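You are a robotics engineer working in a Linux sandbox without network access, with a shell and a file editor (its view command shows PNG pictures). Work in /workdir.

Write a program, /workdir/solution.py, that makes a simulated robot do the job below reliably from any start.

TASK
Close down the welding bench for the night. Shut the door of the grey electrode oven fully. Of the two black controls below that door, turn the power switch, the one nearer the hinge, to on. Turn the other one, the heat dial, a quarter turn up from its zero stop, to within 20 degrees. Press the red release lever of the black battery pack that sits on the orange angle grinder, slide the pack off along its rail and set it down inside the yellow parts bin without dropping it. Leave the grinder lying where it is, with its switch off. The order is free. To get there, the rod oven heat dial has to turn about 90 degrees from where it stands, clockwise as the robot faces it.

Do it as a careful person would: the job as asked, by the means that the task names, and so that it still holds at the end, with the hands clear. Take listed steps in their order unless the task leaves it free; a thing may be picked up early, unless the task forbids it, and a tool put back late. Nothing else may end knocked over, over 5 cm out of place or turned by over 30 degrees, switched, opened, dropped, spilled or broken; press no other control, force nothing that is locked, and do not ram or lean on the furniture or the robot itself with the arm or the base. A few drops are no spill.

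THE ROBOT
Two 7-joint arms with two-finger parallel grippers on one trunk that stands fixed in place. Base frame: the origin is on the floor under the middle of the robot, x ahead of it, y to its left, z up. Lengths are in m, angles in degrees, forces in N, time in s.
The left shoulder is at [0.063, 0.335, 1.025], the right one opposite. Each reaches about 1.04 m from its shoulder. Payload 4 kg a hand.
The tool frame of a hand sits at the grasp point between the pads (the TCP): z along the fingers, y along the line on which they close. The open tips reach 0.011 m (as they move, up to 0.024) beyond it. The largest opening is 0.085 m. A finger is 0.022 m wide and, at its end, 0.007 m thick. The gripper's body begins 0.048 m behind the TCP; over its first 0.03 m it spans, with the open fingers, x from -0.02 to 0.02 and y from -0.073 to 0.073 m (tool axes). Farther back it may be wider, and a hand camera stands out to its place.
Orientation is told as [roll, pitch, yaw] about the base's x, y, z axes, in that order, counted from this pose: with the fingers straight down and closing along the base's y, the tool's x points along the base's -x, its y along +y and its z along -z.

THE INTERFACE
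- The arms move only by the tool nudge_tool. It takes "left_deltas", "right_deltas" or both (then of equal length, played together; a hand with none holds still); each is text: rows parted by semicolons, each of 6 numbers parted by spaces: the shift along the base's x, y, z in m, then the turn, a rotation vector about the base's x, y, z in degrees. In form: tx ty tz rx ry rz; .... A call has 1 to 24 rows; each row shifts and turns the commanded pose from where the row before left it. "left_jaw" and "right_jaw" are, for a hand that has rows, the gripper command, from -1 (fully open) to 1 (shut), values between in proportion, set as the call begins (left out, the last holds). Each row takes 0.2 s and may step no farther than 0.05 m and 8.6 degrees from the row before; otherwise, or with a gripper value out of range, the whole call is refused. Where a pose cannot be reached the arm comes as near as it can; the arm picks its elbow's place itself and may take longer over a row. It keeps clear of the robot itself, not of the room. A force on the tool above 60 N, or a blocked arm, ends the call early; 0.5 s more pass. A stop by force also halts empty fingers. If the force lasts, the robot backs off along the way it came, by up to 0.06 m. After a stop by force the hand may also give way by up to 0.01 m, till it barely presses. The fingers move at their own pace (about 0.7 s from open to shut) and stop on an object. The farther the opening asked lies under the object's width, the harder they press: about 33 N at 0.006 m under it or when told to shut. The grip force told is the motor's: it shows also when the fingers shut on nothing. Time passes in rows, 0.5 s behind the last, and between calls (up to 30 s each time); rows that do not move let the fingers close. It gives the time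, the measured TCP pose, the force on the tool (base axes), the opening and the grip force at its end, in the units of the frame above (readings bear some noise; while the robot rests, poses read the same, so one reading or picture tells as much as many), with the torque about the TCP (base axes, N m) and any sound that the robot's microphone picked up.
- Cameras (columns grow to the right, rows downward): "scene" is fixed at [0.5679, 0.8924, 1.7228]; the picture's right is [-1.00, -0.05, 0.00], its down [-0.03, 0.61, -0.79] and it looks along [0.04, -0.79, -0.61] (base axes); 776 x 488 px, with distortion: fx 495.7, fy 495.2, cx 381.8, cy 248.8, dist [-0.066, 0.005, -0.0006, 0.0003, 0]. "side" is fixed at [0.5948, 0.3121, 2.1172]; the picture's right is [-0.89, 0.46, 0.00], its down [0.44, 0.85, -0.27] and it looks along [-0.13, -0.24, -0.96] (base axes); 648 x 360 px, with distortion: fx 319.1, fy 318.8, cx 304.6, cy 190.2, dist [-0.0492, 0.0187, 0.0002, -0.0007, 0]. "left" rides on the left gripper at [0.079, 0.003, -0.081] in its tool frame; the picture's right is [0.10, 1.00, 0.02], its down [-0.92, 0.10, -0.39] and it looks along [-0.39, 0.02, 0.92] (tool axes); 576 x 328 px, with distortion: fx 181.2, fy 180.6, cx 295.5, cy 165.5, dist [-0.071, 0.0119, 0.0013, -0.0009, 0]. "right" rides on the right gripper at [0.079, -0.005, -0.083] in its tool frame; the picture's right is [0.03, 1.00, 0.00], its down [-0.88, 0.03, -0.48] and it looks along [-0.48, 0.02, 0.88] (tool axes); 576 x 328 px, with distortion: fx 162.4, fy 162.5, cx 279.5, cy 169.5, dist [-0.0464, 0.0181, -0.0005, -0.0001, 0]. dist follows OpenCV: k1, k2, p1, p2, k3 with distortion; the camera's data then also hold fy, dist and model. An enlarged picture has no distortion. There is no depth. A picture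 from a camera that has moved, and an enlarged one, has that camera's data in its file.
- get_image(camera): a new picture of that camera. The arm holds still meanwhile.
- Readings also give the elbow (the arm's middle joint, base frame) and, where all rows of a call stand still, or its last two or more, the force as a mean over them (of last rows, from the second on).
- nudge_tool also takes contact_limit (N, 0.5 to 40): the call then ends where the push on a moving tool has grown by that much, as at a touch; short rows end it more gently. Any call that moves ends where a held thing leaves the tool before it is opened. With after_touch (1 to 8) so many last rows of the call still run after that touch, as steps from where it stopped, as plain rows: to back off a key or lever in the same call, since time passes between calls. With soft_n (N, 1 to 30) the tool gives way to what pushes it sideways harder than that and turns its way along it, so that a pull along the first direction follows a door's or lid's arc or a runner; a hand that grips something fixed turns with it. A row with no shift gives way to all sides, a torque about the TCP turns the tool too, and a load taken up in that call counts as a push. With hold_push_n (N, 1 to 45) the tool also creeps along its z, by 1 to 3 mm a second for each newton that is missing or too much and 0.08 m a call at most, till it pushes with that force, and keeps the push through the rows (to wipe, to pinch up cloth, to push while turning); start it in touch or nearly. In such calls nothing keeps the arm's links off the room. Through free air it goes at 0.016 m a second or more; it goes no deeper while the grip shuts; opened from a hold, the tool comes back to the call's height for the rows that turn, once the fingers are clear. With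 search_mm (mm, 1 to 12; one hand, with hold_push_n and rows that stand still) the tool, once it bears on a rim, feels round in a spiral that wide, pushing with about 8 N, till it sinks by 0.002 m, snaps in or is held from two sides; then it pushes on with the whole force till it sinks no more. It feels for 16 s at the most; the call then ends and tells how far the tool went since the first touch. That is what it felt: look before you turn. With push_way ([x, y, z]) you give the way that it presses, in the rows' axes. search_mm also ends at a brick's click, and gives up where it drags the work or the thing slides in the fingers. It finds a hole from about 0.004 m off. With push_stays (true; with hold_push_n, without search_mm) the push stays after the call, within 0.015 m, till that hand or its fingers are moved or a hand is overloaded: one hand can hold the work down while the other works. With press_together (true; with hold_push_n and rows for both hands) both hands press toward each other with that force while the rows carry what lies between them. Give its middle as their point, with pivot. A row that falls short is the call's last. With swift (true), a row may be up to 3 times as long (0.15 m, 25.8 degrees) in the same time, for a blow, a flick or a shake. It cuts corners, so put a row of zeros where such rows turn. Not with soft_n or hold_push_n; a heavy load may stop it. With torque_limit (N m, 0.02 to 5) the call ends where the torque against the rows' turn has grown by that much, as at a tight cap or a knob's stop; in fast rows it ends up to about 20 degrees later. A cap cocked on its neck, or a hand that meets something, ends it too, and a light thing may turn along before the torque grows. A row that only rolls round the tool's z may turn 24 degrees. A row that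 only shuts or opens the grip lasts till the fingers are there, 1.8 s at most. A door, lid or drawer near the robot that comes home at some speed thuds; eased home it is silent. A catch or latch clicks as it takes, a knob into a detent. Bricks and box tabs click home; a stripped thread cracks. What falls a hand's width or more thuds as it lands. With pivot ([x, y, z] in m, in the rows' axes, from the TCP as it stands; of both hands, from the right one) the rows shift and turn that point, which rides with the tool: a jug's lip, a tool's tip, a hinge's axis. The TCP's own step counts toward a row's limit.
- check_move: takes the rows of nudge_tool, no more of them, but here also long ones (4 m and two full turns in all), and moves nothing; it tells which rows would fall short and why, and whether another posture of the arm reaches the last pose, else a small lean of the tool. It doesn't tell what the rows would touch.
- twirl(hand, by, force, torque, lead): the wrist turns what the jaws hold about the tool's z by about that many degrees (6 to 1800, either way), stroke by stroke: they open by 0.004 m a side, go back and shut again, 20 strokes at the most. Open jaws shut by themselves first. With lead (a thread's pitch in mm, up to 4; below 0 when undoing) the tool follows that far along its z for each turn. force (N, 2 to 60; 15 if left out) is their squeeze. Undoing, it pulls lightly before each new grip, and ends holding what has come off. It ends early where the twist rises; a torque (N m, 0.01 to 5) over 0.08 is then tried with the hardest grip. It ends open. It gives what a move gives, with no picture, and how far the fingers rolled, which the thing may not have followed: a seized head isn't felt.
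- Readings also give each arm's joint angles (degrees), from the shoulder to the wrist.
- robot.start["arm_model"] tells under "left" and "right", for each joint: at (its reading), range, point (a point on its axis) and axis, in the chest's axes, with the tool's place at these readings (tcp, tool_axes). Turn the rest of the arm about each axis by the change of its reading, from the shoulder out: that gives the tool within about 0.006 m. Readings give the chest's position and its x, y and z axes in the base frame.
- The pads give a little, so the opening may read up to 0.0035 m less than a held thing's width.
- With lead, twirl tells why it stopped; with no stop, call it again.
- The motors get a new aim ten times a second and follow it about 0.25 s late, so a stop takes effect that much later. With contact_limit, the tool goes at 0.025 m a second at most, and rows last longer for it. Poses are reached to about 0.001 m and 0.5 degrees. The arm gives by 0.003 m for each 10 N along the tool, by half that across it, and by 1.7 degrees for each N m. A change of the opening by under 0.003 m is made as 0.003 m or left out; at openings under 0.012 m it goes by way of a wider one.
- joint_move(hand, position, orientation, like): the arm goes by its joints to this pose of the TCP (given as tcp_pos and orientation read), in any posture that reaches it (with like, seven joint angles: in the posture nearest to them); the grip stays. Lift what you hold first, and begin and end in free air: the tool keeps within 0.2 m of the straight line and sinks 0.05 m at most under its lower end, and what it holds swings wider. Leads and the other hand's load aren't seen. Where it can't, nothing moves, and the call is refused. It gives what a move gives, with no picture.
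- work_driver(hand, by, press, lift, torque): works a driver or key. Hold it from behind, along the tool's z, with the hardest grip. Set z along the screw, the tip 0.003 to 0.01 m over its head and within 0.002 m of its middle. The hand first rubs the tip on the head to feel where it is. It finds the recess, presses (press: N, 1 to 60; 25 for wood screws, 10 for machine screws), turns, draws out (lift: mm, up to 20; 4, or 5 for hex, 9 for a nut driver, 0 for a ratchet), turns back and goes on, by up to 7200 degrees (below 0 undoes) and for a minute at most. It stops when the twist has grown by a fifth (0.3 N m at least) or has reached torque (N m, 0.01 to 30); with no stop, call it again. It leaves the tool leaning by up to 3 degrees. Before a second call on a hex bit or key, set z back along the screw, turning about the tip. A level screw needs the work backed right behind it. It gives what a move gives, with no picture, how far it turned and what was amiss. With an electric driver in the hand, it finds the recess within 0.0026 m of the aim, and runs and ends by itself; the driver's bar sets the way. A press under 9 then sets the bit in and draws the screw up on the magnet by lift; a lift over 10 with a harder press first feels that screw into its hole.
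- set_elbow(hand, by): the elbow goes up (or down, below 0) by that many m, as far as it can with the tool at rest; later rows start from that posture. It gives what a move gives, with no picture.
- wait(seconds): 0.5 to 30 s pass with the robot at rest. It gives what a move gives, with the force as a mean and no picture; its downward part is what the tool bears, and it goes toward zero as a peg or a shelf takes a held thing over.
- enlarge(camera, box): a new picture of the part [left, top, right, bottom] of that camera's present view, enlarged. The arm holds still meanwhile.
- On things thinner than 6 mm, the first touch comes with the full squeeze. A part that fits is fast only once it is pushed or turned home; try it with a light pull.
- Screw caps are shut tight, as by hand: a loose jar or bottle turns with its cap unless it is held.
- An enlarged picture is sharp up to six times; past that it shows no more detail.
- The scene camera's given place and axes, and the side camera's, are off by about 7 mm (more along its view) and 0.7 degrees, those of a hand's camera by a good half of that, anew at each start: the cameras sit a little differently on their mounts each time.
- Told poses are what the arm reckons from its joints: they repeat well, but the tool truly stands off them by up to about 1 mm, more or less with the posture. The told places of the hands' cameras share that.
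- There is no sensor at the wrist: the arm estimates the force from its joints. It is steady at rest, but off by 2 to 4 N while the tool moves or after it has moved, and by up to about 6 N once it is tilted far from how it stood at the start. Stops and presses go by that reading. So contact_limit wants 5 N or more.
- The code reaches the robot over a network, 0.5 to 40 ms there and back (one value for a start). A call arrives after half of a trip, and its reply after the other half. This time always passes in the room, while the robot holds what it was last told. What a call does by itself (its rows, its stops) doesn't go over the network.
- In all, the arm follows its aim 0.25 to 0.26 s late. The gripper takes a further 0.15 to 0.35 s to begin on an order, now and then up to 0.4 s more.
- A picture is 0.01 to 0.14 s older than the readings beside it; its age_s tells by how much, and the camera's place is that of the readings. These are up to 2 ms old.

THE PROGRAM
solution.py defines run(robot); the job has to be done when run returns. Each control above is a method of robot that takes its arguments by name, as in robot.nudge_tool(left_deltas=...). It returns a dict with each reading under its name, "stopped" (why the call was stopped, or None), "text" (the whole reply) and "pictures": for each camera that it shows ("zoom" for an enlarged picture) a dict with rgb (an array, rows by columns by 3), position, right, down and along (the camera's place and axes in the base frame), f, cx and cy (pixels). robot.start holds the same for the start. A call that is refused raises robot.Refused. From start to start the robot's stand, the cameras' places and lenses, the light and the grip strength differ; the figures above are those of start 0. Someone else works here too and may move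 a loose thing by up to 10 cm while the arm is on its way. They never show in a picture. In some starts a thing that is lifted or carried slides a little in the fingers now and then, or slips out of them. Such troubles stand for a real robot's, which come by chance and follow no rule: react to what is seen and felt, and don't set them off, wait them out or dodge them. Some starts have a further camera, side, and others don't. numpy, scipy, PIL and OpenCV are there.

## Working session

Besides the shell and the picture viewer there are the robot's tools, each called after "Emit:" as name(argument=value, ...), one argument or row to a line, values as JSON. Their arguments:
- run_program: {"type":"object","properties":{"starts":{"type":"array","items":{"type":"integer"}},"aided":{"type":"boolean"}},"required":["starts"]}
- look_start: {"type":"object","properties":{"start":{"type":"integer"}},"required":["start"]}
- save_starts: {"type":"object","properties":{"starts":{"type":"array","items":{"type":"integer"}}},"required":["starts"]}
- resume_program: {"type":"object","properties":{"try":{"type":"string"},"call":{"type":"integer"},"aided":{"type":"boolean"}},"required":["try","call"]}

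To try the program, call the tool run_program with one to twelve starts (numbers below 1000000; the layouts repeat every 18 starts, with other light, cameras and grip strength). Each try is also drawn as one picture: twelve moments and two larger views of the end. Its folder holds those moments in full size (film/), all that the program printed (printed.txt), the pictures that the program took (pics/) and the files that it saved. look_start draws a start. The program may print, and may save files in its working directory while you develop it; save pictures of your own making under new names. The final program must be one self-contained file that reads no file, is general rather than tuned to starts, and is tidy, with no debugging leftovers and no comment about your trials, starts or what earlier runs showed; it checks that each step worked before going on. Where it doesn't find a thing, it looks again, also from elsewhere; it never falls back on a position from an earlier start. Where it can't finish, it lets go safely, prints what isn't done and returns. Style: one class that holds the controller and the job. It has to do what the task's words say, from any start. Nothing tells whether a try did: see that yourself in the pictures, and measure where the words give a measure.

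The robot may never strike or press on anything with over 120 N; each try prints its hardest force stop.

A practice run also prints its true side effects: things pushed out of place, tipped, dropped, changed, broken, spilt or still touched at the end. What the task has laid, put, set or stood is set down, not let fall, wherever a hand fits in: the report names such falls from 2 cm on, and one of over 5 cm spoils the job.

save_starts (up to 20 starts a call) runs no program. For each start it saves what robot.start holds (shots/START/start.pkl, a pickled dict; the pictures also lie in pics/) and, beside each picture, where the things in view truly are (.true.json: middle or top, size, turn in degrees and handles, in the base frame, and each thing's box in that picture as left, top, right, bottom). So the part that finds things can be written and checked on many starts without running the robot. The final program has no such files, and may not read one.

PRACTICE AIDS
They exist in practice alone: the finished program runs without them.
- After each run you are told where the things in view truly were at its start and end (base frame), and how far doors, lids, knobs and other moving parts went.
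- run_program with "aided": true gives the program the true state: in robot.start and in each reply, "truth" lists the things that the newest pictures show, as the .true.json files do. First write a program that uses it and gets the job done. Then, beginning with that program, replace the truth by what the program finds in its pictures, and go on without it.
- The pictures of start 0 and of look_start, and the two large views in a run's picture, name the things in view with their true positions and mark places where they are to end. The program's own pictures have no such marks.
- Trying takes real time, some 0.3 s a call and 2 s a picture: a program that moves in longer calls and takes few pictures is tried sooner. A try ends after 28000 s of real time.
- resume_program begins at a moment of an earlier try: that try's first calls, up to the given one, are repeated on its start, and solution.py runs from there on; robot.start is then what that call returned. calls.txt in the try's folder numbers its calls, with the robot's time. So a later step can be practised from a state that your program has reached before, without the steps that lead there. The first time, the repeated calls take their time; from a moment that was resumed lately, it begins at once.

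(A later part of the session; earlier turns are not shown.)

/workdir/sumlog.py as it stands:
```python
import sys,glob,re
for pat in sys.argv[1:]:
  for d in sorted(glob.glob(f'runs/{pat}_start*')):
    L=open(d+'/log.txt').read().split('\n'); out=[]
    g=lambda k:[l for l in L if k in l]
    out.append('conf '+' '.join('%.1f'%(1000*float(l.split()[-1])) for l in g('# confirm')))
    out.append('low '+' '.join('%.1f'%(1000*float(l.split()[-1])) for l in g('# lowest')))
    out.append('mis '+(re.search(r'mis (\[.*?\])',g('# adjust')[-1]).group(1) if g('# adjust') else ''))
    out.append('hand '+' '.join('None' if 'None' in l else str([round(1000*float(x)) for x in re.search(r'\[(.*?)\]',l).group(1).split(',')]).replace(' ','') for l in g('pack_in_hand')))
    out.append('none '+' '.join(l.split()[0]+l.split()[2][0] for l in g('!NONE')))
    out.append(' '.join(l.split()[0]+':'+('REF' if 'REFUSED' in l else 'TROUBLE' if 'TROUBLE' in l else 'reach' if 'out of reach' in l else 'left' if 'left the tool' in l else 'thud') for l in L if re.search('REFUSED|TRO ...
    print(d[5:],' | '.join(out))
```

Emit:
run_program(
  starts=[535455,662134,923359,551094,534801,600872,896580,615917,199126,193630,842950,536775],
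)

```text
start 535455: the program ran to its end; ended at 220 s after 118 calls; force stops 0; side effects: none; picture: runs/029_start535455/film.png
truly, at the start (base frame, m): rod oven door middle [0.46, -0.121, 1.114], turned to 39.3 degrees (shut 0.0, open 110.0); rod oven power switch middle [0.585, -0.039, 0.953], turned to -0.0 degrees (shut 0.0, open 90.0); rod oven heat dial middle [0.577, -0.118, 0.953], turned to -0.0 degrees (shut 0.0, open 120.0); angle grinder middle [0.579, 0.282, 0.933], turned 175.0 degrees; battery pack middle [0.688, 0.242, 0.965], turned 175.0 degrees; parts bin middle [0.9, 0.202, 0.937], turned 175.0 degrees; grinding disc middle [0.459, 0.264, 0.969], turned to 0.0 degrees (shut 0.0, open 360.0); electrode bundle middle [0.778, -0.178, 1.047], turned 175.0 degrees; angle grinder switch middle [0.548, 0.256, 0.961], slid to 0.0 (shut 0.0, open 0.012)
truly, at the end (base frame, m): rod oven door middle [0.57, -0.161, 1.114], turned to -0.0 degrees (shut 0.0, open 110.0); rod oven power switch middle [0.585, -0.04, 0.953], turned to 90.0 degrees (shut 0.0, open 90.0); rod oven heat dial middle [0.577, -0.119, 0.953], turned to 91.0 degrees (shut 0.0, open 120.0); angle grinder middle [0.579, 0.283, 0.933], turned 175.0 degrees; battery pack middle [0.89, 0.197, 0.919], turned -94.0 degrees; parts bin middle [0.9, 0.202, 0.937], turned 175.0 degrees; grinding disc middle [0.459, 0.264, 0.969], turned to 0.0 degrees (shut 0.0, open 360.0); angle grinder switch middle [0.549, 0.256, 0.961], slid to 0.0 (shut 0.0, open 0.012)
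truly, parts that move: rod oven door turns from 0 (shut) to 110 (open) degrees: 39.3 at the start, -0 to 39.3 on the way, -0 at the end; rod oven power switch turns from 0 (shut) to 90 (open) degrees: -0 at the start, -0 to 90 on the way, 90 at the end; rod oven heat dial turns from 0 (shut) to 120 (open) degrees: -0 at the start, -0 to 91 on the way, 91 at the end; grinding disc turns from 0 (shut) to 360 (open) degrees: 0 at the start, 0 to 0 on the way, 0 at the end; angle grinder switch slides from 0 (shut) to 12 (open) mm: 0 at the start, 0 to 0 on the way, 0 at the end; welding bench fourth drawer slides from 0 (shut) to 340 (open) mm: 0 at the start, 0 to 0 on the way, 0 at the end; first battery pack release turns from 0 (shut) to 14 (open) degrees: -0 at the start, -0 to 12.5 on the way, -0 at the end; welding bench third drawer slides from 0 (shut) to 340 (open) mm: 0 at the start, 0 to 0 on the way, 0 at the end
done: shut the oven door
done: turn the power switch on
done: turn the heat dial up
done: put the battery pack in the bin
done: clear the hands

start 662134: the program ran to its end; ended at 366 s after 216 calls; force stops 0; side effects: none; picture: runs/029_start662134/film.png
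truly, at the start (base frame, m): rod oven door middle [0.491, -0.151, 1.126], turned to 35.0 degrees (shut 0.0, open 110.0); rod oven power switch middle [0.604, -0.059, 0.966], turned to -0.0 degrees (shut 0.0, open 90.0); rod oven heat dial middle [0.597, -0.139, 0.966], turned to -0.0 degrees (shut 0.0, open 120.0); angle grinder middle [0.592, 0.262, 0.946], turned 176.0 degrees; battery pack middle [0.702, 0.224, 0.978], turned 176.0 degrees; parts bin middle [0.914, 0.187, 0.95], turned 176.0 degrees; grinding disc middle [0.472, 0.241, 0.982], turned to 0.0 degrees (shut 0.0, open 360.0); angle grinder switch middle [0.562, 0.234, 0.974], slid to 0.0 (shut 0.0, open 0.012)
truly, at the end (base frame, m): rod oven door middle [0.59, -0.181, 1.126], turned to -0.0 degrees (shut 0.0, open 110.0); rod oven power switch middle [0.604, -0.06, 0.966], turned to 90.0 degrees (shut 0.0, open 90.0); rod oven heat dial middle [0.597, -0.14, 0.966], turned to 91.2 degrees (shut 0.0, open 120.0); angle grinder middle [0.593, 0.263, 0.946], turned 176.0 degrees; battery pack middle [0.901, 0.184, 0.932], turned -98.0 degrees; parts bin middle [0.914, 0.187, 0.95], turned 176.0 degrees; grinding disc middle [0.473, 0.242, 0.982], turned to 0.0 degrees (shut 0.0, open 360.0); angle grinder switch middle [0.563, 0.235, 0.974], slid to 0.0 (shut 0.0, open 0.012)
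truly, parts that move: rod oven door turns from 0 (shut) to 110 (open) degrees: 35 at the start, -0 to 35 on the way, -0 at the end; rod oven power switch turns from 0 (shut) to 90 (open) degrees: -0 at the start, -0 to 90 on the way, 90 at the end; rod oven heat dial turns from 0 (shut) to 120 (open) degrees: -0 at the start, -0 to 91.2 on the way, 91.2 at the end; grinding disc turns from 0 (shut) to 360 (open) degrees: 0 at the start, 0 to 0 on the way, 0 at the end; angle grinder switch slides from 0 (shut) to 12 (open) mm: 0 at the start, 0 to 0 on the way, 0 at the end; welding bench fourth drawer slides from 0 (shut) to 340 (open) mm: 0 at the start, 0 to 0 on the way, 0 at the end; first battery pack release turns from 0 (shut) to 14 (open) degrees: -0 at the start, -0 to 11.7 on the way, -0 at the end; welding bench third drawer slides from 0 (shut) to 340 (open) mm: 0 at the start, 0 to 0 on the way, 0 at the end
done: shut the oven door
done: turn the power switch on
done: turn the heat dial up
done: put the battery pack in the bin
done: clear the hands

start 923359: the program ran to its end; ended at 209 s after 118 calls; force stops 0; side effects: none; picture: runs/029_start923359/film.png
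truly, at the start (base frame, m): rod oven door middle [0.472, -0.145, 1.129], turned to 39.4 degrees (shut 0.0, open 110.0); rod oven power switch middle [0.598, -0.064, 0.968], turned to -0.0 degrees (shut 0.0, open 90.0); rod oven heat dial middle [0.59, -0.143, 0.968], turned to -0.0 degrees (shut 0.0, open 120.0); angle grinder middle [0.594, 0.257, 0.949], turned 174.0 degrees; battery pack middle [0.703, 0.217, 0.981], turned 174.0 degrees; parts bin middle [0.914, 0.175, 0.953], turned 174.0 degrees; grinding disc middle [0.474, 0.24, 0.985], turned to 0.0 degrees (shut 0.0, open 360.0); angle grinder switch middle [0.563, 0.231, 0.976], slid to 0.0 (shut 0.0, open 0.012)
truly, at the end (base frame, m): rod oven door middle [0.582, -0.185, 1.129], turned to -0.0 degrees (shut 0.0, open 110.0); rod oven power switch middle [0.598, -0.064, 0.968], turned to 90.0 degrees (shut 0.0, open 90.0); rod oven heat dial middle [0.589, -0.144, 0.968], turned to 90.9 degrees (shut 0.0, open 120.0); angle grinder middle [0.595, 0.258, 0.949], turned 174.0 degrees; battery pack middle [0.902, 0.173, 0.934], turned -102.0 degrees; parts bin middle [0.914, 0.175, 0.953], turned 174.0 degrees; grinding disc middle [0.475, 0.241, 0.985], turned to 0.0 degrees (shut 0.0, open 360.0); angle grinder switch middle [0.564, 0.232, 0.976], slid to 0.0 (shut 0.0, open 0.012)
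truly, parts that move: rod oven door turns from 0 (shut) to 110 (open) degrees: 39.4 at the start, -0 to 39.4 on the way, -0 at the end; rod oven power switch turns from 0 (shut) to 90 (open) degrees: -0 at the start, -0 to 90 on the way, 90 at the end; rod oven heat dial turns from 0 (shut) to 120 (open) degrees: -0 at the start, -0 to 90.9 on the way, 90.9 at the end; grinding disc turns from 0 (shut) to 360 (open) degrees: 0 at the start, 0 to 0 on the way, 0 at the end; angle grinder switch slides from 0 (shut) to 12 (open) mm: 0 at the start, 0 to 0 on the way, 0 at the end; first battery pack release turns from 0 (shut) to 14 (open) degrees: -0 at the start, -0 to 11.5 on the way, -0 at the end; welding bench fourth drawer slides from 0 (shut) to 340 (open) mm: 0 at the start, 0 to 0 on the way, 0 at the end; welding bench third drawer slides from 0 (shut) to 340 (open) mm: 0 at the start, 0 to 0 on the way, 0 at the end
done: shut the oven door
done: turn the power switch on
done: turn the heat dial up
done: put the battery pack in the bin
done: clear the hands

start 551094: the program ran to its end; ended at 214 s after 118 calls; force stops 0; side effects: none; picture: runs/029_start551094/film.png
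truly, at the start (base frame, m): rod oven door middle [0.475, -0.084, 1.118], turned to 35.0 degrees (shut 0.0, open 110.0); rod oven power switch middle [0.589, 0.006, 0.958], turned to -0.0 degrees (shut 0.0, open 90.0); rod oven heat dial middle [0.582, -0.073, 0.957], turned to -0.0 degrees (shut 0.0, open 120.0); angle grinder middle [0.581, 0.328, 0.938], turned 175.0 degrees; battery pack middle [0.691, 0.288, 0.97], turned 175.0 degrees; parts bin middle [0.903, 0.249, 0.942], turned 175.0 degrees; grinding disc middle [0.462, 0.309, 0.974], turned to 0.0 degrees (shut 0.0, open 360.0); angle grinder switch middle [0.551, 0.301, 0.966], slid to 0.0 (shut 0.0, open 0.012)
truly, at the end (base frame, m): rod oven door middle [0.574, -0.115, 1.118], turned to -0.0 degrees (shut 0.0, open 110.0); rod oven power switch middle [0.589, 0.006, 0.958], turned to 90.0 degrees (shut 0.0, open 90.0); rod oven heat dial middle [0.582, -0.074, 0.958], turned to 91.0 degrees (shut 0.0, open 120.0); angle grinder middle [0.582, 0.328, 0.938], turned 175.0 degrees; battery pack middle [0.886, 0.231, 0.924], turned -106.0 degrees; parts bin middle [0.903, 0.249, 0.942], turned 175.0 degrees; grinding disc middle [0.462, 0.309, 0.974], turned to 0.0 degrees (shut 0.0, open 360.0); angle grinder switch middle [0.552, 0.301, 0.966], slid to 0.0 (shut 0.0, open 0.012)
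truly, parts that move: rod oven door turns from 0 (shut) to 110 (open) degrees: 35 at the start, -0 to 35 on the way, -0 at the end; rod oven power switch turns from 0 (shut) to 90 (open) degrees: -0 at the start, -0 to 90 on the way, 90 at the end; rod oven heat dial turns from 0 (shut) to 120 (open) degrees: -0 at the start, -0 to 91 on the way, 91 at the end; grinding disc turns from 0 (shut) to 360 (open) degrees: 0 at the start, 0 to 0 on the way, 0 at the end; angle grinder switch slides from 0 (shut) to 12 (open) mm: 0 at the start, 0 to 0 on the way, 0 at the end; welding bench fourth drawer slides from 0 (shut) to 340 (open) mm: 0 at the start, 0 to 0 on the way, 0 at the end; first battery pack release turns from 0 (shut) to 14 (open) degrees: -0 at the start, -0 to 11 on the way, -0 at the end; welding bench third drawer slides from 0 (shut) to 340 (open) mm: 0 at the start, 0 to 0 on the way, 0 at the end
done: shut the oven door
done: turn the power switch on
done: turn the heat dial up
done: put the battery pack in the bin
done: clear the hands

start 534801: the program ran to its end; ended at 219 s after 123 calls; force stops 0; side effects: none; picture: runs/029_start534801/film.png
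truly, at the start (base frame, m): rod oven door middle [0.471, -0.034, 1.121], turned to 40.0 degrees (shut 0.0, open 110.0); rod oven power switch middle [0.577, 0.072, 0.96], turned to -0.0 degrees (shut 0.0, open 90.0); rod oven heat dial middle [0.586, -0.008, 0.96], turned to -0.0 degrees (shut 0.0, open 120.0); angle grinder middle [0.503, 0.384, 0.94], turned -173.0 degrees; battery pack middle [0.618, 0.368, 0.972], turned -173.0 degrees; parts bin middle [0.834, 0.373, 0.944], turned -173.0 degrees; grinding disc middle [0.39, 0.341, 0.976], turned to 0.0 degrees (shut 0.0, open 360.0); angle grinder switch middle [0.479, 0.352, 0.968], slid to 0.0 (shut 0.0, open 0.012)
truly, at the end (base frame, m): rod oven door middle [0.588, -0.051, 1.121], turned to -0.0 degrees (shut 0.0, open 110.0); rod oven power switch middle [0.577, 0.071, 0.96], turned to 90.0 degrees (shut 0.0, open 90.0); rod oven heat dial middle [0.586, -0.009, 0.96], turned to 90.7 degrees (shut 0.0, open 120.0); angle grinder middle [0.503, 0.384, 0.94], turned -173.0 degrees; battery pack middle [0.826, 0.363, 0.926], turned -78.0 degrees; parts bin middle [0.834, 0.373, 0.944], turned -173.0 degrees; grinding disc middle [0.39, 0.341, 0.976], turned to 0.0 degrees (shut 0.0, open 360.0); angle grinder switch middle [0.479, 0.352, 0.968], slid to 0.0 (shut 0.0, open 0.012)
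truly, parts that move: rod oven door turns from 0 (shut) to 110 (open) degrees: 40 at the start, -0 to 40 on the way, -0 at the end; rod oven power switch turns from 0 (shut) to 90 (open) degrees: -0 at the start, -0 to 90 on the way, 90 at the end; rod oven heat dial turns from 0 (shut) to 120 (open) degrees: -0 at the start, -0 to 90.7 on the way, 90.7 at the end; grinding disc turns from 0 (shut) to 360 (open) degrees: 0 at the start, 0 to 0 on the way, 0 at the end; angle grinder switch slides from 0 (shut) to 12 (open) mm: 0 at the start, 0 to 0 on the way, 0 at the end; first battery pack release turns from 0 (shut) to 14 (open) degrees: -0 at the start, -0 to 13 on the way, -0 at the end; welding bench fourth drawer slides from 0 (shut) to 340 (open) mm: 0 at the start, 0 to 0 on the way, 0 at the end; welding bench third drawer slides from 0 (shut) to 340 (open) mm: 0 at the start, 0 to 0 on the way, 0 at the end
done: shut the oven door
done: turn the power switch on
done: turn the heat dial up
done: put the battery pack in the bin
done: clear the hands

start 600872: the program ran to its end; ended at 219 s after 119 calls; force stops 0; side effects: none; picture: runs/029_start600872/film.png
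truly, at the start (base frame, m): rod oven door middle [0.478, -0.049, 1.13], turned to 40.3 degrees (shut 0.0, open 110.0); rod oven power switch middle [0.586, 0.055, 0.969], turned to -0.0 degrees (shut 0.0, open 90.0); rod oven heat dial middle [0.594, -0.024, 0.969], turned to -0.0 degrees (shut 0.0, open 120.0); angle grinder middle [0.514, 0.369, 0.95], turned -174.0 degrees; battery pack middle [0.629, 0.352, 0.982], turned -174.0 degrees; parts bin middle [0.845, 0.355, 0.954], turned -174.0 degrees; grinding disc middle [0.401, 0.327, 0.986], turned to 0.0 degrees (shut 0.0, open 360.0); angle grinder switch middle [0.49, 0.336, 0.978], slid to 0.0 (shut 0.0, open 0.012)
truly, at the end (base frame, m): rod oven door middle [0.596, -0.067, 1.13], turned to -0.0 degrees (shut 0.0, open 110.0); rod oven power switch middle [0.586, 0.055, 0.969], turned to 90.0 degrees (shut 0.0, open 90.0); rod oven heat dial middle [0.595, -0.025, 0.969], turned to 91.2 degrees (shut 0.0, open 120.0); angle grinder middle [0.515, 0.369, 0.95], turned -174.0 degrees; battery pack middle [0.833, 0.349, 0.935], turned -80.0 degrees; parts bin middle [0.845, 0.355, 0.954], turned -174.0 degrees; grinding disc middle [0.401, 0.327, 0.986], turned to -0.0 degrees (shut 0.0, open 360.0); angle grinder switch middle [0.491, 0.337, 0.978], slid to 0.0 (shut 0.0, open 0.012)
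truly, parts that move: rod oven door turns from 0 (shut) to 110 (open) degrees: 40.3 at the start, -0 to 40.3 on the way, -0 at the end; rod oven power switch turns from 0 (shut) to 90 (open) degrees: -0 at the start, -0 to 90 on the way, 90 at the end; rod oven heat dial turns from 0 (shut) to 120 (open) degrees: -0 at the start, -0 to 91.2 on the way, 91.2 at the end; grinding disc turns from 0 (shut) to 360 (open) degrees: 0 at the start, 0 to 0 on the way, -0 at the end; angle grinder switch slides from 0 (shut) to 12 (open) mm: 0 at the start, 0 to 0 on the way, 0 at the end; first battery pack release turns from 0 (shut) to 14 (open) degrees: -0 at the start, -0 to 13.1 on the way, -0 at the end; welding bench fourth drawer slides from 0 (shut) to 340 (open) mm: 0 at the start, 0 to 0 on the way, 0 at the end; welding bench third drawer slides from 0 (shut) to 340 (open) mm: 0 at the start, 0 to 0 on the way, 0 at the end
done: shut the oven door
done: turn the power switch on
done: turn the heat dial up
done: put the battery pack in the bin
done: clear the hands

start 896580: the program ran to its end; ended at 216 s after 118 calls; force stops 0; side effects: none; picture: runs/029_start896580/film.png
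truly, at the start (base frame, m): rod oven door middle [0.498, -0.078, 1.125], turned to 41.9 degrees (shut 0.0, open 110.0); rod oven power switch middle [0.614, 0.019, 0.964], turned to -0.0 degrees (shut 0.0, open 90.0); rod oven heat dial middle [0.619, -0.061, 0.964], turned to -0.0 degrees (shut 0.0, open 120.0); angle grinder middle [0.556, 0.335, 0.945], turned -176.0 degrees; battery pack middle [0.67, 0.313, 0.977], turned -176.0 degrees; parts bin middle [0.886, 0.307, 0.949], turned -176.0 degrees; grinding disc middle [0.441, 0.298, 0.981], turned to 0.0 degrees (shut 0.0, open 360.0); angle grinder switch middle [0.531, 0.304, 0.973], slid to 0.0 (shut 0.0, open 0.012)
truly, at the end (base frame, m): rod oven door middle [0.619, -0.104, 1.125], turned to -0.0 degrees (shut 0.0, open 110.0); rod oven power switch middle [0.614, 0.018, 0.964], turned to 90.0 degrees (shut 0.0, open 90.0); rod oven heat dial middle [0.619, -0.062, 0.964], turned to 90.9 degrees (shut 0.0, open 120.0); angle grinder middle [0.556, 0.335, 0.945], turned -176.0 degrees; battery pack middle [0.874, 0.294, 0.93], turned -86.0 degrees; parts bin middle [0.886, 0.307, 0.949], turned -176.0 degrees; grinding disc middle [0.441, 0.298, 0.981], turned to 0.0 degrees (shut 0.0, open 360.0); angle grinder switch middle [0.531, 0.304, 0.973], slid to 0.0 (shut 0.0, open 0.012)
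truly, parts that move: rod oven door turns from 0 (shut) to 110 (open) degrees: 41.9 at the start, -0 to 41.9 on the way, -0 at the end; rod oven power switch turns from 0 (shut) to 90 (open) degrees: -0 at the start, -0 to 90 on the way, 90 at the end; rod oven heat dial turns from 0 (shut) to 120 (open) degrees: -0 at the start, -0 to 90.9 on the way, 90.9 at the end; grinding disc turns from 0 (shut) to 360 (open) degrees: 0 at the start, 0 to 0 on the way, 0 at the end; angle grinder switch slides from 0 (shut) to 12 (open) mm: 0 at the start, 0 to 0 on the way, 0 at the end; first battery pack release turns from 0 (shut) to 14 (open) degrees: -0 at the start, -0 to 13.8 on the way, -0 at the end; welding bench fourth drawer slides from 0 (shut) to 340 (open) mm: 0 at the start, 0 to 0 on the way, 0 at the end; welding bench third drawer slides from 0 (shut) to 340 (open) mm: 0 at the start, 0 to 0 on the way, 0 at the end
done: shut the oven door
done: turn the power switch on
done: turn the heat dial up
done: put the battery pack in the bin
done: clear the hands

start 615917: the program ran to its end; ended at 214 s after 118 calls; force stops 0; side effects: none; picture: runs/029_start615917/film.png
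truly, at the start (base frame, m): rod oven door middle [0.48, -0.117, 1.118], turned to 35.0 degrees (shut 0.0, open 110.0); rod oven power switch middle [0.581, -0.012, 0.958], turned to -0.0 degrees (shut 0.0, open 90.0); rod oven heat dial middle [0.585, -0.092, 0.958], turned to -0.0 degrees (shut 0.0, open 120.0); angle grinder middle [0.531, 0.305, 0.938], turned -178.0 degrees; battery pack middle [0.645, 0.28, 0.97], turned -178.0 degrees; parts bin middle [0.86, 0.27, 0.942], turned -178.0 degrees; grinding disc middle [0.415, 0.271, 0.974], turned to 0.0 degrees (shut 0.0, open 360.0); angle grinder switch middle [0.505, 0.275, 0.966], slid to 0.0 (shut 0.0, open 0.012); first battery pack release middle [0.683, 0.282, 0.978], turned to -0.0 degrees (shut 0.0, open 14.0)
truly, at the end (base frame, m): rod oven door middle [0.583, -0.135, 1.118], turned to -0.0 degrees (shut 0.0, open 110.0); rod oven power switch middle [0.581, -0.013, 0.958], turned to 90.0 degrees (shut 0.0, open 90.0); rod oven heat dial middle [0.585, -0.093, 0.958], turned to 91.2 degrees (shut 0.0, open 120.0); angle grinder middle [0.531, 0.305, 0.938], turned -178.0 degrees; battery pack middle [0.853, 0.255, 0.924], turned -85.0 degrees; parts bin middle [0.86, 0.27, 0.942], turned -178.0 degrees; grinding disc middle [0.415, 0.271, 0.974], turned to -0.0 degrees (shut 0.0, open 360.0); angle grinder switch middle [0.505, 0.275, 0.966], slid to 0.0 (shut 0.0, open 0.012)
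truly, parts that move: rod oven door turns from 0 (shut) to 110 (open) degrees: 35 at the start, -0 to 35 on the way, -0 at the end; rod oven power switch turns from 0 (shut) to 90 (open) degrees: -0 at the start, -0 to 90 on the way, 90 at the end; rod oven heat dial turns from 0 (shut) to 120 (open) degrees: -0 at the start, -0 to 91.2 on the way, 91.2 at the end; grinding disc turns from 0 (shut) to 360 (open) degrees: 0 at the start, 0 to 0 on the way, -0 at the end; angle grinder switch slides from 0 (shut) to 12 (open) mm: 0 at the start, 0 to 0 on the way, 0 at the end; first battery pack release turns from 0 (shut) to 14 (open) degrees: -0 at the start, -0 to 13.3 on the way, -0 at the end; welding bench fourth drawer slides from 0 (shut) to 340 (open) mm: 0 at the start, 0 to 0 on the way, 0 at the end; welding bench third drawer slides from 0 (shut) to 340 (open) mm: 0 at the start, 0 to 0 on the way, 0 at the end
done: shut the oven door
done: turn the power switch on
done: turn the heat dial up
done: put the battery pack in the bin
done: clear the hands

start 199126: the program ran to its end; ended at 219 s after 119 calls; force stops 0; side effects: none; picture: runs/029_start199126/film.png
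truly, at the start (base frame, m): rod oven door middle [0.491, -0.069, 1.111], turned to 38.7 degrees (shut 0.0, open 110.0); rod oven power switch middle [0.594, 0.039, 0.951], turned to -0.0 degrees (shut 0.0, open 90.0); rod oven heat dial middle [0.603, -0.04, 0.95], turned to -0.0 degrees (shut 0.0, open 120.0); angle grinder middle [0.519, 0.352, 0.931], turned -173.0 degrees; battery pack middle [0.634, 0.336, 0.963], turned -173.0 degrees; parts bin middle [0.85, 0.342, 0.935], turned -173.0 degrees; grinding disc middle [0.405, 0.308, 0.967], turned to 0.0 degrees (shut 0.0, open 360.0); angle grinder switch middle [0.495, 0.319, 0.959], slid to 0.0 (shut 0.0, open 0.012)
truly, at the end (base frame, m): rod oven door middle [0.605, -0.083, 1.111], turned to -0.0 degrees (shut 0.0, open 110.0); rod oven power switch middle [0.594, 0.038, 0.951], turned to 90.0 degrees (shut 0.0, open 90.0); rod oven heat dial middle [0.603, -0.041, 0.951], turned to 90.7 degrees (shut 0.0, open 120.0); angle grinder middle [0.519, 0.352, 0.931], turned -173.0 degrees; battery pack middle [0.839, 0.328, 0.917], turned -79.0 degrees; parts bin middle [0.85, 0.342, 0.935], turned -173.0 degrees; grinding disc middle [0.406, 0.308, 0.967], turned to -0.0 degrees (shut 0.0, open 360.0); angle grinder switch middle [0.495, 0.319, 0.959], slid to 0.0 (shut 0.0, open 0.012)
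truly, parts that move: rod oven door turns from 0 (shut) to 110 (open) degrees: 38.7 at the start, -0 to 38.7 on the way, -0 at the end; rod oven power switch turns from 0 (shut) to 90 (open) degrees: -0 at the start, -0 to 90 on the way, 90 at the end; rod oven heat dial turns from 0 (shut) to 120 (open) degrees: -0 at the start, -0 to 90.7 on the way, 90.7 at the end; grinding disc turns from 0 (shut) to 360 (open) degrees: 0 at the start, 0 to 0 on the way, -0 at the end; angle grinder switch slides from 0 (shut) to 12 (open) mm: 0 at the start, 0 to 0 on the way, 0 at the end; first battery pack release turns from 0 (shut) to 14 (open) degrees: -0 at the start, -0 to 13.3 on the way, -0 at the end; welding bench fourth drawer slides from 0 (shut) to 340 (open) mm: 0 at the start, 0 to 0 on the way, 0 at the end; welding bench third drawer slides from 0 (shut) to 340 (open) mm: 0 at the start, 0 to 0 on the way, 0 at the end
done: shut the oven door
done: turn the power switch on
done: turn the heat dial up
done: put the battery pack in the bin
done: clear the hands

start 193630: the program ran to its end; ended at 291 s after 167 calls; force stops 0; side effects: none; picture: runs/029_start193630/film.png
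truly, at the start (base frame, m): rod oven door middle [0.491, -0.151, 1.126], turned to 35.0 degrees (shut 0.0, open 110.0); rod oven power switch middle [0.604, -0.059, 0.966], turned to -0.0 degrees (shut 0.0, open 90.0); rod oven heat dial middle [0.597, -0.139, 0.966], turned to -0.0 degrees (shut 0.0, open 120.0); angle grinder middle [0.592, 0.262, 0.946], turned 176.0 degrees; battery pack middle [0.702, 0.224, 0.978], turned 176.0 degrees; parts bin middle [0.914, 0.187, 0.95], turned 176.0 degrees; grinding disc middle [0.472, 0.241, 0.982], turned to 0.0 degrees (shut 0.0, open 360.0); angle grinder switch middle [0.562, 0.234, 0.974], slid to 0.0 (shut 0.0, open 0.012)
truly, at the end (base frame, m): rod oven door middle [0.59, -0.181, 1.126], turned to -0.0 degrees (shut 0.0, open 110.0); rod oven power switch middle [0.604, -0.06, 0.966], turned to 90.0 degrees (shut 0.0, open 90.0); rod oven heat dial middle [0.597, -0.14, 0.966], turned to 91.5 degrees (shut 0.0, open 120.0); angle grinder middle [0.592, 0.262, 0.946], turned 176.0 degrees; battery pack middle [0.899, 0.161, 0.932], turned -102.0 degrees; parts bin middle [0.914, 0.187, 0.95], turned 176.0 degrees; grinding disc middle [0.473, 0.242, 0.982], turned to 0.0 degrees (shut 0.0, open 360.0); angle grinder switch middle [0.563, 0.235, 0.974], slid to 0.0 (shut 0.0, open 0.012)
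truly, parts that move: rod oven door turns from 0 (shut) to 110 (open) degrees: 35 at the start, -0 to 35 on the way, -0 at the end; rod oven power switch turns from 0 (shut) to 90 (open) degrees: -0 at the start, -0 to 90 on the way, 90 at the end; rod oven heat dial turns from 0 (shut) to 120 (open) degrees: -0 at the start, -0 to 91.5 on the way, 91.5 at the end; grinding disc turns from 0 (shut) to 360 (open) degrees: 0 at the start, 0 to 0 on the way, 0 at the end; angle grinder switch slides from 0 (shut) to 12 (open) mm: 0 at the start, 0 to 0 on the way, 0 at the end; first battery pack release turns from 0 (shut) to 14 (open) degrees: -0 at the start, -0 to 12.2 on the way, -0 at the end; welding bench fourth drawer slides from 0 (shut) to 340 (open) mm: 0 at the start, 0 to 0 on the way, 0 at the end; welding bench third drawer slides from 0 (shut) to 340 (open) mm: 0 at the start, 0 to 0 on the way, 0 at the end
done: shut the oven door
done: turn the power switch on
done: turn the heat dial up
done: put the battery pack in the bin
done: clear the hands

start 842950: the program ran to its end; ended at 220 s after 119 calls; force stops 0; side effects: none; picture: runs/029_start842950/film.png
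truly, at the start (base frame, m): rod oven door middle [0.491, -0.068, 1.111], turned to 38.7 degrees (shut 0.0, open 110.0); rod oven power switch middle [0.594, 0.039, 0.951], turned to -0.0 degrees (shut 0.0, open 90.0); rod oven heat dial middle [0.603, -0.04, 0.95], turned to -0.0 degrees (shut 0.0, open 120.0); angle grinder middle [0.518, 0.352, 0.931], turned -173.0 degrees; battery pack middle [0.634, 0.336, 0.963], turned -173.0 degrees; parts bin middle [0.849, 0.342, 0.935], turned -173.0 degrees; grinding disc middle [0.405, 0.308, 0.967], turned to 0.0 degrees (shut 0.0, open 360.0); angle grinder switch middle [0.495, 0.319, 0.959], slid to 0.0 (shut 0.0, open 0.012)
truly, at the end (base frame, m): rod oven door middle [0.605, -0.083, 1.111], turned to -0.0 degrees (shut 0.0, open 110.0); rod oven power switch middle [0.594, 0.039, 0.951], turned to 90.0 degrees (shut 0.0, open 90.0); rod oven heat dial middle [0.603, -0.041, 0.951], turned to 91.3 degrees (shut 0.0, open 120.0); angle grinder middle [0.519, 0.352, 0.931], turned -173.0 degrees; battery pack middle [0.84, 0.328, 0.917], turned -78.0 degrees; parts bin middle [0.849, 0.342, 0.935], turned -173.0 degrees; grinding disc middle [0.405, 0.308, 0.967], turned to 0.0 degrees (shut 0.0, open 360.0); angle grinder switch middle [0.495, 0.319, 0.959], slid to 0.0 (shut 0.0, open 0.012)
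truly, parts that move: rod oven door turns from 0 (shut) to 110 (open) degrees: 38.7 at the start, -0 to 38.7 on the way, -0 at the end; rod oven power switch turns from 0 (shut) to 90 (open) degrees: -0 at the start, -0 to 90 on the way, 90 at the end; rod oven heat dial turns from 0 (shut) to 120 (open) degrees: -0 at the start, -0 to 91.3 on the way, 91.3 at the end; grinding disc turns from 0 (shut) to 360 (open) degrees: 0 at the start, 0 to 0 on the way, 0 at the end; angle grinder switch slides from 0 (shut) to 12 (open) mm: 0 at the start, 0 to 0 on the way, 0 at the end; first battery pack release turns from 0 (shut) to 14 (open) degrees: -0 at the start, -0 to 13.5 on the way, -0 at the end; welding bench fourth drawer slides from 0 (shut) to 340 (open) mm: 0 at the start, 0 to 0 on the way, 0 at the end; welding bench third drawer slides from 0 (shut) to 340 (open) mm: 0 at the start, 0 to 0 on the way, 0 at the end
done: shut the oven door
done: turn the power switch on
done: turn the heat dial up
done: put the battery pack in the bin
done: clear the hands

start 536775: the program ran to its end; ended at 209 s after 118 calls; force stops 0; side effects: none; picture: runs/029_start536775/film.png
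truly, at the start (base frame, m): rod oven door middle [0.481, -0.131, 1.129], turned to 35.0 degrees (shut 0.0, open 110.0); rod oven power switch middle [0.58, -0.024, 0.969], turned to -0.0 degrees (shut 0.0, open 90.0); rod oven heat dial middle [0.585, -0.103, 0.969], turned to -0.0 degrees (shut 0.0, open 120.0); angle grinder middle [0.523, 0.292, 0.949], turned -176.0 degrees; battery pack middle [0.637, 0.27, 0.981], turned -176.0 degrees; parts bin middle [0.853, 0.264, 0.953], turned -176.0 degrees; grinding disc middle [0.407, 0.256, 0.985], turned to 0.0 degrees (shut 0.0, open 360.0); angle grinder switch middle [0.497, 0.261, 0.977], slid to 0.0 (shut 0.0, open 0.012); first battery pack release middle [0.675, 0.273, 0.989], turned to -0.0 degrees (shut 0.0, open 14.0)
truly, at the end (base frame, m): rod oven door middle [0.584, -0.146, 1.129], turned to -0.0 degrees (shut 0.0, open 110.0); rod oven power switch middle [0.58, -0.024, 0.969], turned to 90.0 degrees (shut 0.0, open 90.0); rod oven heat dial middle [0.585, -0.104, 0.969], turned to 90.6 degrees (shut 0.0, open 120.0); angle grinder middle [0.523, 0.293, 0.949], turned -176.0 degrees; battery pack middle [0.837, 0.249, 0.935], turned -84.0 degrees; parts bin middle [0.853, 0.264, 0.953], turned -176.0 degrees; grinding disc middle [0.408, 0.256, 0.985], turned to 0.0 degrees (shut 0.0, open 360.0); angle grinder switch middle [0.498, 0.262, 0.977], slid to 0.0 (shut 0.0, open 0.012)
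truly, parts that move: rod oven door turns from 0 (shut) to 110 (open) degrees: 35 at the start, -0 to 35 on the way, -0 at the end; rod oven power switch turns from 0 (shut) to 90 (open) degrees: -0 at the start, -0 to 90 on the way, 90 at the end; rod oven heat dial turns from 0 (shut) to 120 (open) degrees: -0 at the start, -0 to 90.6 on the way, 90.6 at the end; grinding disc turns from 0 (shut) to 360 (open) degrees: 0 at the start, 0 to 0 on the way, 0 at the end; angle grinder switch slides from 0 (shut) to 12 (open) mm: 0 at the start, 0 to 0 on the way, 0 at the end; first battery pack release turns from 0 (shut) to 14 (open) degrees: -0 at the start, -0 to 13.4 on the way, -0 at the end; welding bench fourth drawer slides from 0 (shut) to 340 (open) mm: 0 at the start, 0 to 0 on the way, 0 at the end; welding bench third drawer slides from 0 (shut) to 340 (open) mm: 0 at the start, 0 to 0 on the way, 0 at the end
done: shut the oven door
done: turn the power switch on
done: turn the heat dial up
done: put the battery pack in the bin
done: clear the hands
```

```bash
cd /workdir && cp main.py main_v4.py && cat main.py dev.py > solution.py; sed -n 94,125p runs/029_start662134/calls.txt | tr '\n' ';'
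```

```text
94 164.6 s enlarge;95 168.1 s nudge_tool;96 169.6 s nudge_tool;97 170.3 s nudge_tool;98 173.0 s nudge_tool;99 174.5 s nudge_tool;100 177.6 s nudge_tool;101 181.7 s joint_move;102 183.8 s nudge_tool;103 183.8 s get_image;104 183.8 s enlarge;105 186.0 s nudge_tool;106 186.9 s nudge_tool;107 191.8 s nudge_tool;108 194.6 s nudge_tool;109 194.6 s get_image;110 194.7 s enlarge;111 196.0 s nudge_tool;112 199.1 s nudge_tool;113 203.5 s joint_move;114 203.5 s get_image;115 204.3 s nudge_tool;116 206.9 s joint_move;117 206.9 s get_image;118 206.9 s enlarge;119 209.4 s joint_move;120 209.4 s get_image;121 209.4 s enlarge;122 214.5 s joint_move;123 214.5 s get_image;124 214.6 s enlarge;125 216.7 s joint_move;
```

Emit:
run_program(
  starts=[662134,193630],
)

```text
start 662134: the program ran to its end; ended at 209 s after 118 calls; force stops 0; side effects: none; picture: runs/030_start662134/film.png
truly, at the start (base frame, m): rod oven door middle [0.491, -0.151, 1.126], turned to 35.0 degrees (shut 0.0, open 110.0); rod oven power switch middle [0.604, -0.059, 0.966], turned to -0.0 degrees (shut 0.0, open 90.0); rod oven heat dial middle [0.597, -0.139, 0.966], turned to -0.0 degrees (shut 0.0, open 120.0); angle grinder middle [0.592, 0.262, 0.946], turned 176.0 degrees; battery pack middle [0.702, 0.224, 0.978], turned 176.0 degrees; parts bin middle [0.914, 0.187, 0.95], turned 176.0 degrees; grinding disc middle [0.472, 0.241, 0.982], turned to 0.0 degrees (shut 0.0, open 360.0); angle grinder switch middle [0.562, 0.234, 0.974], slid to 0.0 (shut 0.0, open 0.012)
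truly, at the end (base frame, m): rod oven door middle [0.59, -0.181, 1.126], turned to -0.0 degrees (shut 0.0, open 110.0); rod oven power switch middle [0.604, -0.06, 0.966], turned to 90.0 degrees (shut 0.0, open 90.0); rod oven heat dial middle [0.597, -0.14, 0.966], turned to 91.1 degrees (shut 0.0, open 120.0); angle grinder middle [0.592, 0.262, 0.946], turned 176.0 degrees; battery pack middle [0.899, 0.154, 0.932], turned -99.0 degrees; parts bin middle [0.914, 0.187, 0.95], turned 176.0 degrees; grinding disc middle [0.472, 0.241, 0.982], turned to -0.0 degrees (shut 0.0, open 360.0); angle grinder switch middle [0.562, 0.235, 0.974], slid to 0.0 (shut 0.0, open 0.012)
truly, parts that move: rod oven door turns from 0 (shut) to 110 (open) degrees: 35 at the start, -0 to 35 on the way, -0 at the end; rod oven power switch turns from 0 (shut) to 90 (open) degrees: -0 at the start, -0 to 90 on the way, 90 at the end; rod oven heat dial turns from 0 (shut) to 120 (open) degrees: -0 at the start, -0 to 91.1 on the way, 91.1 at the end; grinding disc turns from 0 (shut) to 360 (open) degrees: 0 at the start, 0 to 0 on the way, -0 at the end; angle grinder switch slides from 0 (shut) to 12 (open) mm: 0 at the start, 0 to 0 on the way, 0 at the end; welding bench fourth drawer slides from 0 (shut) to 340 (open) mm: 0 at the start, 0 to 0 on the way, 0 at the end; first battery pack release turns from 0 (shut) to 14 (open) degrees: -0 at the start, -0 to 11.6 on the way, -0 at the end; welding bench third drawer slides from 0 (shut) to 340 (open) mm: 0 at the start, 0 to 0 on the way, 0 at the end
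done: shut the oven door
done: turn the power switch on
done: turn the heat dial up
done: put the battery pack in the bin
done: clear the hands

start 193630: the program ran to its end; ended at 211 s after 118 calls; force stops 0; side effects: none; picture: runs/030_start193630/film.png
truly, at the start (base frame, m): rod oven door middle [0.491, -0.151, 1.126], turned to 35.0 degrees (shut 0.0, open 110.0); rod oven power switch middle [0.604, -0.059, 0.966], turned to -0.0 degrees (shut 0.0, open 90.0); rod oven heat dial middle [0.597, -0.139, 0.966], turned to -0.0 degrees (shut 0.0, open 120.0); angle grinder middle [0.592, 0.262, 0.946], turned 176.0 degrees; battery pack middle [0.702, 0.224, 0.978], turned 176.0 degrees; parts bin middle [0.914, 0.187, 0.95], turned 176.0 degrees; grinding disc middle [0.472, 0.241, 0.982], turned to 0.0 degrees (shut 0.0, open 360.0); angle grinder switch middle [0.562, 0.234, 0.974], slid to 0.0 (shut 0.0, open 0.012)
truly, at the end (base frame, m): rod oven door middle [0.59, -0.181, 1.126], turned to -0.0 degrees (shut 0.0, open 110.0); rod oven power switch middle [0.604, -0.06, 0.966], turned to 90.0 degrees (shut 0.0, open 90.0); rod oven heat dial middle [0.597, -0.14, 0.966], turned to 91.0 degrees (shut 0.0, open 120.0); angle grinder middle [0.592, 0.262, 0.946], turned 176.0 degrees; battery pack middle [0.899, 0.154, 0.932], turned -100.0 degrees; parts bin middle [0.914, 0.187, 0.95], turned 176.0 degrees; grinding disc middle [0.473, 0.242, 0.982], turned to 0.0 degrees (shut 0.0, open 360.0); angle grinder switch middle [0.563, 0.235, 0.974], slid to 0.0 (shut 0.0, open 0.012)
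truly, parts that move: rod oven door turns from 0 (shut) to 110 (open) degrees: 35 at the start, -0 to 35 on the way, -0 at the end; rod oven power switch turns from 0 (shut) to 90 (open) degrees: -0 at the start, -0 to 90 on the way, 90 at the end; rod oven heat dial turns from 0 (shut) to 120 (open) degrees: -0 at the start, -0 to 91 on the way, 91 at the end; grinding disc turns from 0 (shut) to 360 (open) degrees: 0 at the start, 0 to 0 on the way, 0 at the end; angle grinder switch slides from 0 (shut) to 12 (open) mm: 0 at the start, 0 to 0 on the way, 0 at the end; first battery pack release turns from 0 (shut) to 14 (open) degrees: -0 at the start, -0 to 10.9 on the way, -0 at the end; welding bench fourth drawer slides from 0 (shut) to 340 (open) mm: 0 at the start, 0 to 0 on the way, 0 at the end; welding bench third drawer slides from 0 (shut) to 340 (open) mm: 0 at the start, 0 to 0 on the way, 0 at the end
done: shut the oven door
done: turn the power switch on
done: turn the heat dial up
done: put the battery pack in the bin
done: clear the hands
```

```bash
cd /workdir && cp main.py solution.py; python3 sumlog.py 030; awk '$1>=78 && $1<=112' runs/030_start662134/log.txt | grep -v "detect\|nudge r\|joint r" | cut -c1-260
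```

```text
030_start193630 conf 1.1 1.1 0.9 | low 69.6 8.0 | mis [0.1 0.1 0.4 1.6] | hand [-6,2,9] [-5,1,9] [-4,2,9] | none  | 
030_start662134 conf 0.8 0.8 0.7 | low 70.5 7.0 | mis [0.3 0.2 0.2 1.7] | hand [-6,1,9] [-6,1,9] [-5,2,9] | none  | 
78 # fit_bin [ 0.9178 0.1876 0.9044 -4.417 1.001 ] cpu 0.1
79 joint l 141.6 [0.777, 0.2084, 1.1583] F [-0.6, -0.7, -0.9] T [0.06, -0.21, 0.28] g 0.0852 q [10, 32, 0, 54, 0, 56, 0] dq0 
80 # fit_bin [ 0.9147 0.1878 0.9044 -4.3757 1.0017] cpu 0.1
80 # plan_grasp (array([0.7061, 0.2234, 0.9878]), array([[ 0.1241, -0.9844, -0.1244], [-0.8059, -0.0269, -0.5914], [ 0.5789, 0.1736, -0.7967]])) cpu 0.5
80 # plan_grasp (array([0.7061, 0.2234, 0.9878]), array([[ 0.1241, -0.9844, -0.1244], [-0.8059, -0.0269, -0.5914], [ 0.5789, 0.1736, -0.7967]])) cpu 0.4
81 nudge l 143.4 [0.7771, 0.2083, 1.1586] F [0.1, -1.2, 0.3] T [0.25, -0.06, 0.19] g 0.0852 q [10, 32, 0, 54, 0, 56, 0]  
82 joint l 148.0 [0.7237, 0.224, 1.076] F [0.1, -1.0, 0.6] T [0.07, -0.13, 0.1] g 0.0852 q [-8, 62, -7, 11, -33, 108, 77] dq4 
83 nudge l 149.0 [0.7168, 0.2238, 1.038] F [-0.5, -1.1, 2.5] T [0.36, -0.18, 0.16] g 0.0852 q [-8, 64, -7, 14, -32, 108, 80]  
85 # confirm 0.0008
90 # confirm 0.0008
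94 # confirm 0.0007
95 nudge l 167.7 [0.7089, 0.2239, 0.9863] F [-1.2, 0.8, 0.8] T [-0.03, -0.15, 0.15] g 0.0852 q [-8, 64, -7, 21, -30, 104, 84]  
96 nudge l 168.9 [0.7057, 0.2242, 0.9894] F [0.1, 1.4, 3.4] T [0.36, 0.06, -0.07] g 0.0727 q [-8, 64, -7, 22, -30, 104, 84]  
97 nudge l 169.6 [0.7057, 0.2242, 0.9894] F [0.3, 1.2, 3.2] T [0.4, 0.04, -0.11] g 0.0727 q [-8, 64, -7, 22, -30, 104, 84]  
98 nudge l 172.4 [0.7056, 0.2225, 1.0082] F [1.2, 0.1, -1.9] T [0.0, 0.14, 0.04] g 0.0727 q [-7, 64, -7, 17, -31, 107, 82]  !['heard: pop']
101 # lowest 0.0705
102 nudge l 183.2 [0.7059, 0.2234, 1.0578] F [0.6, -2.0, -2.5] T [0.26, 0.1, -0.07] g 0.0727 q [-8, 62, -8, 13, -32, 110, 78]  
104 # pack_in_hand (array([-0.0059, 0.0012, 0.0089]), array([[ 0.1796, -0.8034, 0.5678], [-0.9811, -0.1039, 0.1633], [-0.0722, -0.5863, -0.8068]])) cpu 0.1
105 nudge l 188.7 [0.9006, 0.1614, 1.057] F [0.4, 1.0, -2.7] T [-0.15, 0.08, -0.12] g 0.0727 q [12, 61, 20, 16, -26, 68, -2]  
106 # fit_bin [ 0.9149 0.1875 0.9044 -4.3906 0.9981] cpu 0.0
108 # pack_in_hand (array([-0.0056, 0.001 , 0.0091]), array([[ 0.1814, -0.8052, 0.5646], [-0.9812, -0.1095, 0.1591], [-0.0663, -0.5828, -0.8099]])) cpu 0.1
109 nudge l 194.6 [0.901, 0.1618, 0.9559] F [0.4, 0.2, -3.7] T [0.05, 0.01, 0.03] g 0.0727 q [12, 66, 18, 21, -25, 64, 0]  
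110 nudge l 197.3 [0.9014, 0.1612, 0.9462] F [1.3, -2.4, -0.8] T [0.02, 0.04, 0.31] g 0.0727 q [13, 65, 18, 25, -25, 60, 1]  !["stopped in row 11 (left hand): the force on the tool changed by as much as was asked; the commanded pose now lies on the row's line,
112 # pack_in_hand (array([-0.0054, 0.0016, 0.009 ]), array([[ 0.1799, -0.8066, 0.5631], [-0.9817, -0.1105, 0.1554], [-0.0631, -0.5807, -0.8117]])) cpu 0.1
112 # lowest 0.0070
```

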